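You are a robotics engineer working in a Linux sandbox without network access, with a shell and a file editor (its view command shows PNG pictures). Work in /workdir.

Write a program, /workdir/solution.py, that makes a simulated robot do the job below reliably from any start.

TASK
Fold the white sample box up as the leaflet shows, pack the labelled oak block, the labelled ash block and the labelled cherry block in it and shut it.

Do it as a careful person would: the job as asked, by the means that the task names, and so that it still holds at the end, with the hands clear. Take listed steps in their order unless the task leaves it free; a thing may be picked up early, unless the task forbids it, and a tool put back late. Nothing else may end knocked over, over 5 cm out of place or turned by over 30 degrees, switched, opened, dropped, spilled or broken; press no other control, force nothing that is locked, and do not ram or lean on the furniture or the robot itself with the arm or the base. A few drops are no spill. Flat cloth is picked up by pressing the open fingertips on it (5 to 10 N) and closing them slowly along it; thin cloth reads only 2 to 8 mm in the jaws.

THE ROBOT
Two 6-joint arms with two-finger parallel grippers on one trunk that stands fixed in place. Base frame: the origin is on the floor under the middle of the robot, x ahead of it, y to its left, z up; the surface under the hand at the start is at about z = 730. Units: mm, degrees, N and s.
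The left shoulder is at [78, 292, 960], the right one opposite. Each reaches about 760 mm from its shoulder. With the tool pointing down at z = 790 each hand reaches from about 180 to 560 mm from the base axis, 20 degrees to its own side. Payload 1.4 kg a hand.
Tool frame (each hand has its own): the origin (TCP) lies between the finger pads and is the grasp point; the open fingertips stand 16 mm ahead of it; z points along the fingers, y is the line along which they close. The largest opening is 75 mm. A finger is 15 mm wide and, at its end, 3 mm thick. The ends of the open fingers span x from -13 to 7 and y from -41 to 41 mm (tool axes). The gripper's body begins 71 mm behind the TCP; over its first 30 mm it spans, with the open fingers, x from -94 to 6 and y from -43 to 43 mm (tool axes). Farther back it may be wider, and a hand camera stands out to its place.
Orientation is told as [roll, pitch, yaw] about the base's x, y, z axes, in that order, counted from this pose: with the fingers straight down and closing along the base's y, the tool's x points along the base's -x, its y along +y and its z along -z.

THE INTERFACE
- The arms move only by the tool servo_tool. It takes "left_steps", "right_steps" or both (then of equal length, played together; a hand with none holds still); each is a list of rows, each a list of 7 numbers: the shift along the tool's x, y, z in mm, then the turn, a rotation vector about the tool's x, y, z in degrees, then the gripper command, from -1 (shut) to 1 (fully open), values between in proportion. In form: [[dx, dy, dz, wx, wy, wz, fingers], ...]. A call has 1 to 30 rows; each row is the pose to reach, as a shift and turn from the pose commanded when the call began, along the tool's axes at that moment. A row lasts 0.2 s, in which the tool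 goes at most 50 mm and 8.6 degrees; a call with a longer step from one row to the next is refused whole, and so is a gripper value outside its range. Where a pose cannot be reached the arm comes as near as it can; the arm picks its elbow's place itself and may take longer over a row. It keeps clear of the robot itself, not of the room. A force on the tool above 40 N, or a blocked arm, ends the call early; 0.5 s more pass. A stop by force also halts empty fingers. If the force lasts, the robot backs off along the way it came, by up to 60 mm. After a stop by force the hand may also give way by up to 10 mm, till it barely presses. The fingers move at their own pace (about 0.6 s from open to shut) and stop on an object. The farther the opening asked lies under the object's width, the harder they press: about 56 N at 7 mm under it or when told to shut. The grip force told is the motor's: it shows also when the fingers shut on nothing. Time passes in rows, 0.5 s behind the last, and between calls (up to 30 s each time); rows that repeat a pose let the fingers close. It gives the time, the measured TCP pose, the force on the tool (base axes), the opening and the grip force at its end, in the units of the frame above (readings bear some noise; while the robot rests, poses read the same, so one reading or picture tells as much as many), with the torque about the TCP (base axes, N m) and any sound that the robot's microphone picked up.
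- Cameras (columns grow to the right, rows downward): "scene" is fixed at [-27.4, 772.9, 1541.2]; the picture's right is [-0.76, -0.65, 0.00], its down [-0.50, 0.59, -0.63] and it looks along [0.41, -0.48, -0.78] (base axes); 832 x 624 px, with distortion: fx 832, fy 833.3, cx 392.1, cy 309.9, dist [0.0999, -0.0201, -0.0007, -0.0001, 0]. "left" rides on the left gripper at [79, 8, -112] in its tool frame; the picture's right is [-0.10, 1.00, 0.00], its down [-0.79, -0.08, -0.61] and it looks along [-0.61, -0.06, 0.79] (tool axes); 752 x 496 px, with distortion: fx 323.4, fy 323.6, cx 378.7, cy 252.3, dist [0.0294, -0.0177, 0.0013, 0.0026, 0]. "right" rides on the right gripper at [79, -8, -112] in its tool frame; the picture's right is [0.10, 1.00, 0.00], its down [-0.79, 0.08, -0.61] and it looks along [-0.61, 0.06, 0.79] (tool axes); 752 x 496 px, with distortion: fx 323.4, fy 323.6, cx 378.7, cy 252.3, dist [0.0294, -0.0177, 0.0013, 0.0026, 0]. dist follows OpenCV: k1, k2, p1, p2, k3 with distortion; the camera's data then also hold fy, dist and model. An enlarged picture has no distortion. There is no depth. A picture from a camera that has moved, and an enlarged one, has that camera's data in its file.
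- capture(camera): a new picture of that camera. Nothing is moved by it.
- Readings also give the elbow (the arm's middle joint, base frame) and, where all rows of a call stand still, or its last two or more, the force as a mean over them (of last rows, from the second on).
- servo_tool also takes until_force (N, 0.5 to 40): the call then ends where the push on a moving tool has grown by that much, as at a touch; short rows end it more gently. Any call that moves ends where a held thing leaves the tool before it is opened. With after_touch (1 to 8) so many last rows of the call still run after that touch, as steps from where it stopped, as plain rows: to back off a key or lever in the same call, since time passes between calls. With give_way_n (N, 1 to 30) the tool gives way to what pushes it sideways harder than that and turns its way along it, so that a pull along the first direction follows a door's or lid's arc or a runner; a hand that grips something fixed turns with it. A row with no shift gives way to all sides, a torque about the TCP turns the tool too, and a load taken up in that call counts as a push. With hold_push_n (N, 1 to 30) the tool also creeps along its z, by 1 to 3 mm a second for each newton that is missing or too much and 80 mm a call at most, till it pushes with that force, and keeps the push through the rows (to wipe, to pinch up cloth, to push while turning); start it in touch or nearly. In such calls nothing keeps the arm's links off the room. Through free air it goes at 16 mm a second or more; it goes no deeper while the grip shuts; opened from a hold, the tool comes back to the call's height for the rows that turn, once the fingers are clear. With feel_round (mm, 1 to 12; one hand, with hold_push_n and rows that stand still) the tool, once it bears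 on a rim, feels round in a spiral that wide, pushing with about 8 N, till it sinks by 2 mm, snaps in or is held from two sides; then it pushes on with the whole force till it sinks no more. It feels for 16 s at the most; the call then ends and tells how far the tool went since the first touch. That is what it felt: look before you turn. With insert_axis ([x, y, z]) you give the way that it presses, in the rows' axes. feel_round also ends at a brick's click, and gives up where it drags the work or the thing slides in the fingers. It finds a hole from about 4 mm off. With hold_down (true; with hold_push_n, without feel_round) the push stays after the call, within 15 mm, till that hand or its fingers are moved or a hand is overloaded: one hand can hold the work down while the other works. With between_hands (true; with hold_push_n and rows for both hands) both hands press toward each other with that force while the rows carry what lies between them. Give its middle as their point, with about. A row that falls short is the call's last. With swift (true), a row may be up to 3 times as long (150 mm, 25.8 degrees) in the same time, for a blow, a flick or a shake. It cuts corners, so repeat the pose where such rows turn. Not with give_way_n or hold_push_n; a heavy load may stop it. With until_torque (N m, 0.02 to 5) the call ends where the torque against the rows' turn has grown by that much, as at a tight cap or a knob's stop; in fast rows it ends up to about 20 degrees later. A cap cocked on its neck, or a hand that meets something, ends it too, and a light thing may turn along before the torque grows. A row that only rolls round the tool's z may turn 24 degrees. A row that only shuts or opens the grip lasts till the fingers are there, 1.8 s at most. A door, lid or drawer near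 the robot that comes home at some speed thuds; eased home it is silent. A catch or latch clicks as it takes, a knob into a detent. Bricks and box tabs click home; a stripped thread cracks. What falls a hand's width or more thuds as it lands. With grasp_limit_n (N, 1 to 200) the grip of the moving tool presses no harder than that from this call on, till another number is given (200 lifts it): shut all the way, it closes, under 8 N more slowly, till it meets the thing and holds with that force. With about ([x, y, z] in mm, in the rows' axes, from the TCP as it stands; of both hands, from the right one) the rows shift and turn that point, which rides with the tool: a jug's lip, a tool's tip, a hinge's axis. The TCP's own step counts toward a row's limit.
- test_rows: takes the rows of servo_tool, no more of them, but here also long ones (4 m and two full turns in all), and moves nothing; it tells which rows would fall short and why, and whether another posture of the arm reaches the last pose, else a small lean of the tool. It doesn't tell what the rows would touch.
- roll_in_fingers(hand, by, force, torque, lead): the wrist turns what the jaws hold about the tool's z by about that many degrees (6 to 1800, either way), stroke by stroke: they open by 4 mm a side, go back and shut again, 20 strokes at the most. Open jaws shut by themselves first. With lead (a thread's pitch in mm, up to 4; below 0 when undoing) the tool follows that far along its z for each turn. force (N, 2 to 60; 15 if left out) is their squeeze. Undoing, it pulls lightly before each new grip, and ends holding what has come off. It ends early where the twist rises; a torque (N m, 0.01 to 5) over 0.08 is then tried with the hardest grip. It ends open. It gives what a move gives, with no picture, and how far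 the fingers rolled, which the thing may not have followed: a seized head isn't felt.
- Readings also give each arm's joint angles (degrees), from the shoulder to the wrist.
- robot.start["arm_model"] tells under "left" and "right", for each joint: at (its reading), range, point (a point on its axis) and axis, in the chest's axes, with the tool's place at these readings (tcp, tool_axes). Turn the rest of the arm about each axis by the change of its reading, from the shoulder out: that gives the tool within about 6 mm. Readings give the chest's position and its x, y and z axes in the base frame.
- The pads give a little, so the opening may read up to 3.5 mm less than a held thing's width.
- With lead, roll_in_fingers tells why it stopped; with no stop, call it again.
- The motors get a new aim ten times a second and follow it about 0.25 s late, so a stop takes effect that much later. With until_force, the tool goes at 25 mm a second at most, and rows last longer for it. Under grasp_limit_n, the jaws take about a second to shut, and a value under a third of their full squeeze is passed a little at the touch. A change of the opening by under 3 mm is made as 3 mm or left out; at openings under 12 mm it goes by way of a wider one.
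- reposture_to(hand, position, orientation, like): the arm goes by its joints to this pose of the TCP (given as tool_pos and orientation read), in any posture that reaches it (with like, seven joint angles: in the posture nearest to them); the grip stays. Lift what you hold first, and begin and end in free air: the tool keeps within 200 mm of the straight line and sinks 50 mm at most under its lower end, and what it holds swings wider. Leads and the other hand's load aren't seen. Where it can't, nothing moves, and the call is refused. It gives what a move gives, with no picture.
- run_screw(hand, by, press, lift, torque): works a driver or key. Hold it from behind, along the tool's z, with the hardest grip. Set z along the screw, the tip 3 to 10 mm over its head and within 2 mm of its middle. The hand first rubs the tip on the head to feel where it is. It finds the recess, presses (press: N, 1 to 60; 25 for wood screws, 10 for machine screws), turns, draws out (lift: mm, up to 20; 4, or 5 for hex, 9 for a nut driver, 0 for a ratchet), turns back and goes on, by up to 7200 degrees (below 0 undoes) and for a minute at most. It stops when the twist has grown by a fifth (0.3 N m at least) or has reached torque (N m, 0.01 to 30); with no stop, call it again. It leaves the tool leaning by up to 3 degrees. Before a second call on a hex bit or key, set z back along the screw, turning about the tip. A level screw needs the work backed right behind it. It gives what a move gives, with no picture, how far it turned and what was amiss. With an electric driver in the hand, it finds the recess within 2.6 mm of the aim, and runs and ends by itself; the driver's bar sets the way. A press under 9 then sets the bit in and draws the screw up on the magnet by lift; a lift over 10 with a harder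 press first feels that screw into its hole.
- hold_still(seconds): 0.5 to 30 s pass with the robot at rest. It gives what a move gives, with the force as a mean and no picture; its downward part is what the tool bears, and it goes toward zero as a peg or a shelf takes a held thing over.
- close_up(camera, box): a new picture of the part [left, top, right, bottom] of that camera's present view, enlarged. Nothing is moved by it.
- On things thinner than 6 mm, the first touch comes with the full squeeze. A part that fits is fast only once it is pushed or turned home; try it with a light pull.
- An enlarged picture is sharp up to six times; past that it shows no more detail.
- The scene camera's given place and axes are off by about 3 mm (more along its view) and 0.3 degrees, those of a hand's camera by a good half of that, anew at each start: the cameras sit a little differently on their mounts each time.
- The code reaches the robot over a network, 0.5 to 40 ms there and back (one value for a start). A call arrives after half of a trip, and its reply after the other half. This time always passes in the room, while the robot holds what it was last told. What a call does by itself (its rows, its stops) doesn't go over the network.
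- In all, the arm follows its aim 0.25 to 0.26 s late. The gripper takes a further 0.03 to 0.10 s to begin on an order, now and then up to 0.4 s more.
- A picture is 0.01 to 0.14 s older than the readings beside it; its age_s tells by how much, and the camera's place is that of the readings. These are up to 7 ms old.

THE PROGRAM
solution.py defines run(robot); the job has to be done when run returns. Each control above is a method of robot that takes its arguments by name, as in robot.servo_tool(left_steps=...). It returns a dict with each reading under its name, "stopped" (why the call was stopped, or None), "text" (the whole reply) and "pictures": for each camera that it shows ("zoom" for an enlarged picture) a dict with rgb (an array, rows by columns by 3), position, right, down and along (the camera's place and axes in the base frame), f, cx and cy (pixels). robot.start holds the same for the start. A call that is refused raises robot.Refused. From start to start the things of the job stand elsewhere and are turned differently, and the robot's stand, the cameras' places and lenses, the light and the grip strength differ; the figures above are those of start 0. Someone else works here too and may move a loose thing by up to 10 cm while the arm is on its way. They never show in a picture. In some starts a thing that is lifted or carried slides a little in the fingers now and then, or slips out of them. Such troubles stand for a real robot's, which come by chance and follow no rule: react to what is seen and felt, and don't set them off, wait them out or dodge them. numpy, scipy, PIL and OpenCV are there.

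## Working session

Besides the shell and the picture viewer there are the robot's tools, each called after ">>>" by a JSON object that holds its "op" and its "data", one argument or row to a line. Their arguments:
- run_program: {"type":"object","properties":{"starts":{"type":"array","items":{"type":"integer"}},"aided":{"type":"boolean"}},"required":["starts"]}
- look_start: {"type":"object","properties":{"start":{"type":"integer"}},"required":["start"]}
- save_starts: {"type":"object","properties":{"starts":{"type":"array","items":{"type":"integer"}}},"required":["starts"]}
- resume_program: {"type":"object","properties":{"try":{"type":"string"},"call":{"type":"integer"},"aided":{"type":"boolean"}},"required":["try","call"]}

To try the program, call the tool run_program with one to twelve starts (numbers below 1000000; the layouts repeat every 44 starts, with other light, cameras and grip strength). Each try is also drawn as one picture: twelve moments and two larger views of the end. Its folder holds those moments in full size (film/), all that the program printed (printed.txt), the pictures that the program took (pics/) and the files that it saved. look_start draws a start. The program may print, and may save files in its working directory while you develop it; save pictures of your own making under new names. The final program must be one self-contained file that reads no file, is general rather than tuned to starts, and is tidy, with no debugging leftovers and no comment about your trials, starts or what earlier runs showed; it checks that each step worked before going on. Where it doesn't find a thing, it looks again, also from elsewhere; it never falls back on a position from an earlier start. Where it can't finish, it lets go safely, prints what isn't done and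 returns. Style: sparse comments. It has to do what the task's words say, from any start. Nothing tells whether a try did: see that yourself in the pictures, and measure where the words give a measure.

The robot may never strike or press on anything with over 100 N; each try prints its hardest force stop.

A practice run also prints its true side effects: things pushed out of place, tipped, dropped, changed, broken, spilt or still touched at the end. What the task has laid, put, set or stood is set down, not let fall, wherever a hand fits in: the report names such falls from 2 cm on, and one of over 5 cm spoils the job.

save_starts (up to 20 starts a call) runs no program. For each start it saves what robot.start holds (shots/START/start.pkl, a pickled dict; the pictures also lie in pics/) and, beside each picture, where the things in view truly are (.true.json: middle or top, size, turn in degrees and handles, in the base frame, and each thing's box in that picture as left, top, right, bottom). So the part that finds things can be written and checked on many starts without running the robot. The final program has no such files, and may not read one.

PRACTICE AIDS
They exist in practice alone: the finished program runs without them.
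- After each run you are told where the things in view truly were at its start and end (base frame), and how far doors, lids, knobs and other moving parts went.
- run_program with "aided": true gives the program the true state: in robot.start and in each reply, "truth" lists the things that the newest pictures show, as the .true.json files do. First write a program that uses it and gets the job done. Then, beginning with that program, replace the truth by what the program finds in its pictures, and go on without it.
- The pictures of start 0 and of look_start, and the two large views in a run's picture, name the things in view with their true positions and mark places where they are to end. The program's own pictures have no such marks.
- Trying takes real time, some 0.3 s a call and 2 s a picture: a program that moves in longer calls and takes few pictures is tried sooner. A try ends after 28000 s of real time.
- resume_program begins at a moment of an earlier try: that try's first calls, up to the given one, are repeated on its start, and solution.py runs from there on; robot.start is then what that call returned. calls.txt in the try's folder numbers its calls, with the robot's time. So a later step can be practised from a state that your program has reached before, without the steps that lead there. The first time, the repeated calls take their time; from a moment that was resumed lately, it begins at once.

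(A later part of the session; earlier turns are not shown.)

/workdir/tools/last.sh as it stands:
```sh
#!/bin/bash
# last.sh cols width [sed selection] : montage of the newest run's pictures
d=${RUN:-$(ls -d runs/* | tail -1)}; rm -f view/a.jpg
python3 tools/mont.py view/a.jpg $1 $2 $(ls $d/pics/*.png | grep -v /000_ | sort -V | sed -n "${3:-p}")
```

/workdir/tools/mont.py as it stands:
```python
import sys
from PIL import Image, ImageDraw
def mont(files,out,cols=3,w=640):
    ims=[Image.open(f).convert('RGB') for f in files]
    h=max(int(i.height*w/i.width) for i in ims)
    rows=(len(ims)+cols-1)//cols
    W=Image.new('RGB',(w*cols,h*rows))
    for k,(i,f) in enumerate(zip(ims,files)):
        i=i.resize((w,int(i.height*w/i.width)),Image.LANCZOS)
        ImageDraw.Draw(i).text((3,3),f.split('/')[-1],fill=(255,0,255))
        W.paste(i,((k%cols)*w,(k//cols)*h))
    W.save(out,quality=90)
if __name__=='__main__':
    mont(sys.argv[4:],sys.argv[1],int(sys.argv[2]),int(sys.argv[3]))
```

>>> {"op": "resume_program", "data": {
  "try": "069_start0",
  "call": 757,
  "aided": true
}}

```text
start 0: the program ran to its end; ended at 1568 s after 35 calls; force stops 0; side effects: none; picture: runs/070_start0/film.png
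truly, at the start (base frame, mm): white sample box middle [336.0, 246.0, 731.0], turned -7.0 degrees; labelled oak block middle [517.0, -143.0, 751.0], turned 71.0 degrees; white sample box inside top [336.0, 248.0, 733.0], turned -7.0 degrees; labelled ash block middle [441.0, -117.0, 751.0], turned 71.0 degrees; labelled cherry block middle [366.0, -90.0, 751.0], turned 71.0 degrees; order board middle [441.0, -117.0, 736.0], turned 71.0 degrees; white sample box inner wall middle [317.0, 82.0, 731.0], turned to 0.0 degrees (shut 90.0, open 0.0); white sample box front wall middle [324.0, 136.0, 731.0], turned to -0.0 degrees (shut 90.0, open 0.0); white sample box wall top middle [320.0, 109.0, 731.0], turned to -0.0 degrees (shut 90.0, open 0.0); white sample box left front ear middle [204.0, 148.0, 731.0], turned to -0.0 degrees (shut 90.0, open 0.0); white sample box left side middle [216.0, 260.0, 731.0], turned to 0.0 degrees (shut 90.0, open 0.0); white sample box right front ear middle [443.0, 121.0, 731.0], turned to -0.0 degrees (shut 90.0, open 0.0); white sample box right side middle [456.0, 232.0, 731.0], turned to 0.0 degrees (shut 90.0, open 0.0); white sample box back wall middle [349.0, 356.0, 731.0], turned to -0.0 degrees (shut 90.0, open 0.0); white sample box left back ear middle [229.0, 369.0, 731.0], turned to 0.0 degrees (shut 90.0, open 0.0); white sample box right back ear middle [469.0, 342.0, 731.0], turned to 0.0 degrees (shut 90.0, open 0.0)
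truly, at the end (base frame, mm): white sample box middle [348.0, 123.0, 731.0], turned -15.0 degrees; white sample box left lid wing middle [259.0, 150.0, 757.0], turned to 87.8 degrees (shut 90.0, open 0.0); white sample box left side middle [255.0, 149.0, 756.0], turned to 89.4 degrees (shut 90.0, open 0.0); white sample box lid middle [349.0, 128.0, 776.0], turned to 92.1 degrees (shut 90.0, open 0.0); white sample box right front ear middle [390.0, 25.0, 755.0], turned to 89.6 degrees (shut 90.0, open 0.0); white sample box left back ear middle [303.0, 222.0, 756.0], turned to 89.9 degrees (shut 90.0, open 0.0); white sample box wall top middle [326.0, 43.0, 780.0], turned to 79.4 degrees (shut 90.0, open 0.0); white sample box lid flap middle [329.0, 53.0, 753.0], turned to 99.5 degrees (shut 90.0, open 0.0); white sample box inner wall middle [327.0, 46.0, 757.0], turned to 99.6 degrees (shut 90.0, open 0.0); white sample box front wall middle [325.0, 39.0, 756.0], turned to 89.5 degrees (shut 90.0, open 0.0); white sample box back wall middle [371.0, 206.0, 756.0], turned to 90.4 degrees (shut 90.0, open 0.0); white sample box right side middle [441.0, 98.0, 756.0], turned to 91.2 degrees (shut 90.0, open 0.0); order board middle [441.0, -117.0, 736.0], turned 71.0 degrees; white sample box right lid wing middle [438.0, 101.0, 757.0], turned to 88.0 degrees (shut 90.0, open 0.0); white sample box right back ear middle [437.0, 185.0, 755.0], turned to 89.8 degrees (shut 90.0, open 0.0); box leaflet middle [661.0, 278.0, 863.0], turned -94.0 degrees
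truly, parts that move: white sample box inner wall turns from 90 (shut) to 0 (open) degrees: 0 at the start, 0 to 100.8 on the way, 99.6 at the end; white sample box front wall turns from 90 (shut) to 0 (open) degrees: -0 at the start, -0 to 90.4 on the way, 89.5 at the end; white sample box wall top turns from 90 (shut) to 0 (open) degrees: -0 at the start, -0 to 80.5 on the way, 79.4 at the end; white sample box left front ear turns from 90 (shut) to 0 (open) degrees: -0 at the start, -0 to 89.7 on the way, 89.6 at the end; white sample box left side turns from 90 (shut) to 0 (open) degrees: 0 at the start, 0 to 89.4 on the way, 89.4 at the end; white sample box right front ear turns from 90 (shut) to 0 (open) degrees: -0 at the start, -0 to 89.9 on the way, 89.6 at the end; white sample box right side turns from 90 (shut) to 0 (open) degrees: 0 at the start, 0 to 91.6 on the way, 91.2 at the end; white sample box back wall turns from 90 (shut) to 0 (open) degrees: -0 at the start, -0.6 to 90.5 on the way, 90.4 at the end
25 -36 45
score 8 Push left   [1. 0. 0.] -36 hold [ 55.  -83.2  42. ] [ 0.  0. -1.] -5.0
  !! 767 None {'2.28 times; it has an f, cx and cy of its own': ''}
767 124 front=90 inner=101 -fe=90 -wing=59 -side=89 lid=32 lid flap=99 +fe=90 +wing=62 +side=92 wall top=80 (350, 125, 731, -16, 0)
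     A [-51. 117.   0.] [ 2.3 -3.1 -2.8] B [ 49.  83. 166.] [-0.5  0.4 -6.9] 
  !! 771 None {'2.28 times; it has an f, cx and cy of its own': ''}
771 free inner=100 -be=90 (350, 124, 732, -16, 0)
     A [-51. 117.   0.] [ 2.3 -3.1 -2.8] B [ 50. 164. 215.] [-0.   0.2 -0.4] 
  !! 776 None {'2.28 times; it has an f, cx and cy of its own': ''}
776 beside back=90 +be=90 (349, 124, 731, -16, 0)
     A [-52. 117.   1.] [ 2.  -2.4 -2.2] B [118. 101.  28.] [-0.2  1.5 -1.7] 
  !! 778 None {'2.28 times; it has an f, cx and cy of its own': ''}
778 squeezed -wing=111 +wing=108 (348, 123, 731, -16, 0)
     A [-13. 114.  -0.] [ 8.9 -2.3 -2.8] B [ 80. 103.  26.] [-7.3  2.1 -3.3] 
  !! 780 None {'2.28 times; it has an f, cx and cy of its own': ''}
780 138 lid=46 (349, 123, 731, -16, 0)
     A [-13. 114.  -1.] [ 9.3 -2.8 -4.1] B [ 81. 105.  27.] [-7.1  1.6 -0.7] 
  !! 782 None {'2.28 times; it has an f, cx and cy of its own': ''}
782 154 lid=65 (350, 125, 731, -16, 0)
     A [-13. 112.  -2.] [ 7.7 -2.8 -3.5] B [ 81. 103.  30.] [-7.3  2.1 -0.8] 
  !! 784 None {'2.28 times; it has an f, cx and cy of its own': ''}
784 loose -wing=87 lid=63 +wing=89 (345, 126, 731, -16, 0)
     A [-40. 114.  -2.] [-2.7  4.   2.5] B [117. 100.  25.] [-0.7  0.  -0.2] 
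  !! 788 None {'2.28 times; it has an f, cx and cy of its own': ''}
788 pressed lid=92 (348, 123, 731, -15, 0)
     A [-43. 112.   1.] [ -0.2   0.4 -12. ] B [135. 191. -49.] [-1.  -0.9 -0.1] 
  !! 790 None {'2.28 times; it has an f, cx and cy of its own': ''}
790 off  
     A [-40. 111. -73.] [-0.2 -0.4 -0.2] B [135. 191. -49.] [-1.  -0.9 -0.1] 
  !! 792 None {'2.28 times; it has an f, cx and cy of its own': ''}
792 later  
     A [-40. 111. -73.] [-0.2 -0.4 -0.2] B [135. 191. -49.] [-1.  -0.9 -0.1]
```

```bash
cd /workdir; cp -r src /workdir/src_v1; tools/last.sh 5 380 >/dev/null; ls runs/070_start0
```

```text
calls.txt
film
film.png
log.pkl
pics
printed.txt
solution.py
```

View /workdir/view/a.jpg

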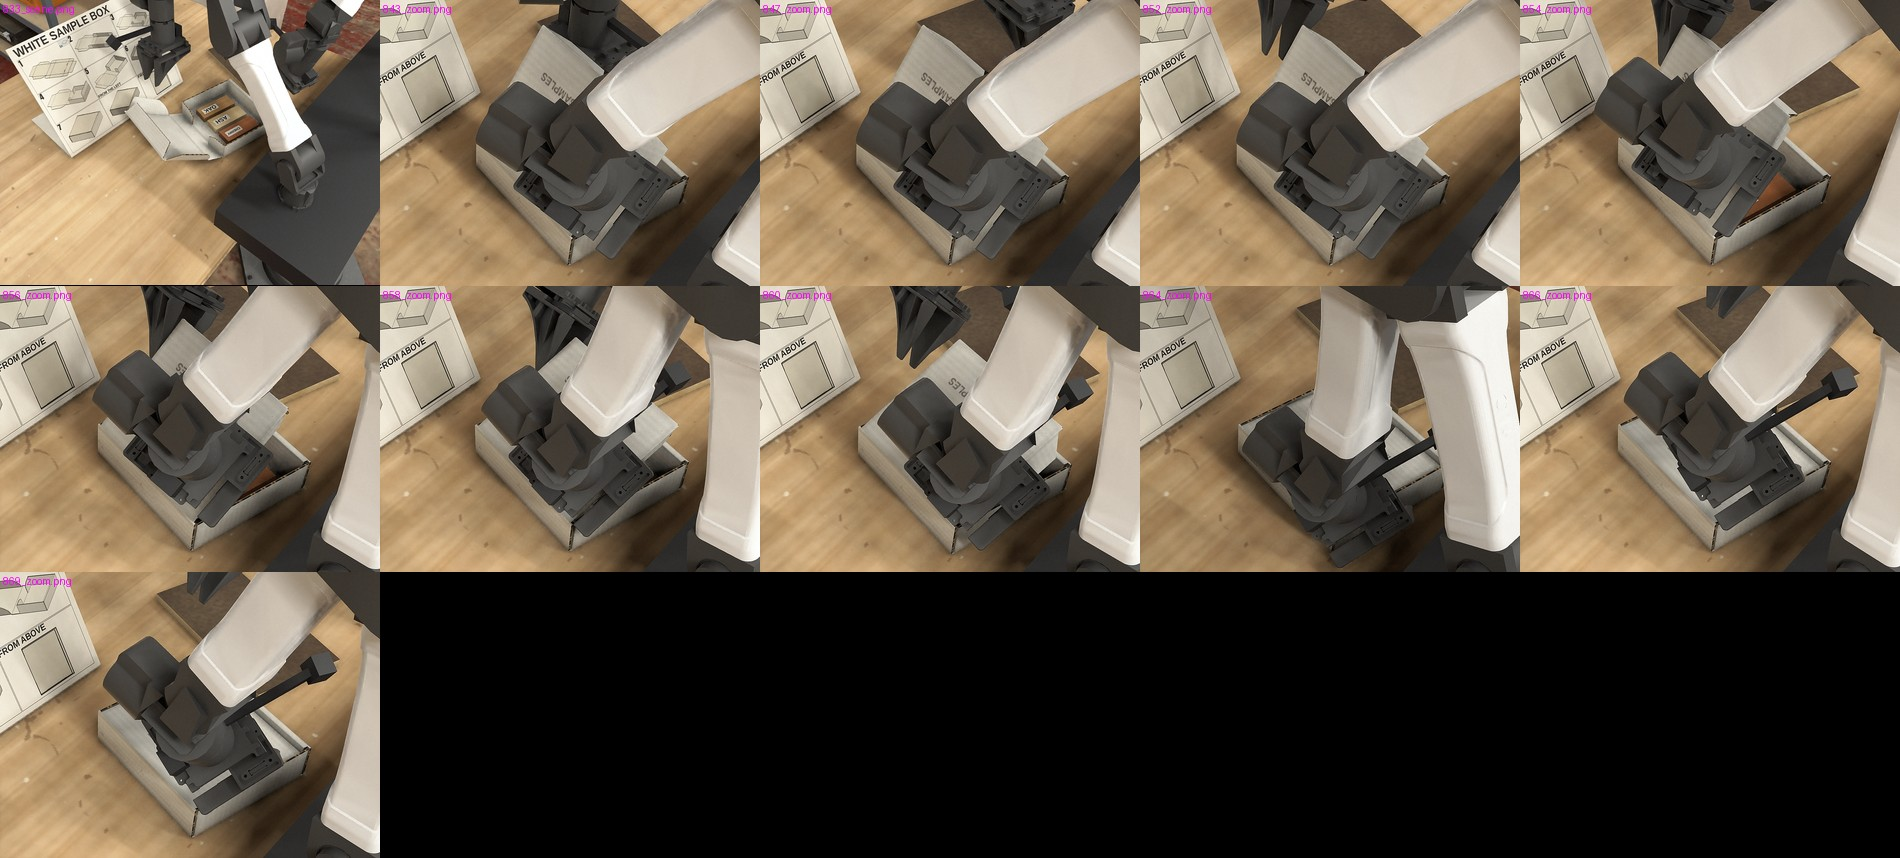

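```bash
cd /workdir; wc -l src/*.py exp/e3[0-9].py tools/*
```

```text
   354 src/core.py
    69 src/dbg.py
    94 src/dev0.py
    39 src/dev1.py
   369 src/fold.py
   108 src/lid.py
    99 src/model.py
   259 src/place.py
   142 src/plan.py
    29 exp/e30.py
    33 exp/e31.py
    41 exp/e32.py
    48 exp/e33.py
    29 exp/e34.py
    29 exp/e35.py
    46 tools/cal1.py
    40 tools/cal2.py
     3 tools/dry.sh
    10 tools/env.py
    31 tools/fake.py
    23 tools/id1.py
    10 tools/jl.py
     4 tools/last.sh
    18 tools/lead.py
     7 tools/maps.py
     2 tools/mk.sh
    14 tools/mont.py
    13 tools/noise.py
     3 tools/pr.sh
    17 tools/probe.py
    30 tools/probe2.py
    25 tools/rect.py
     9 tools/rows.py
    13 tools/summ.py
    15 tools/top.py
  2075 total
```

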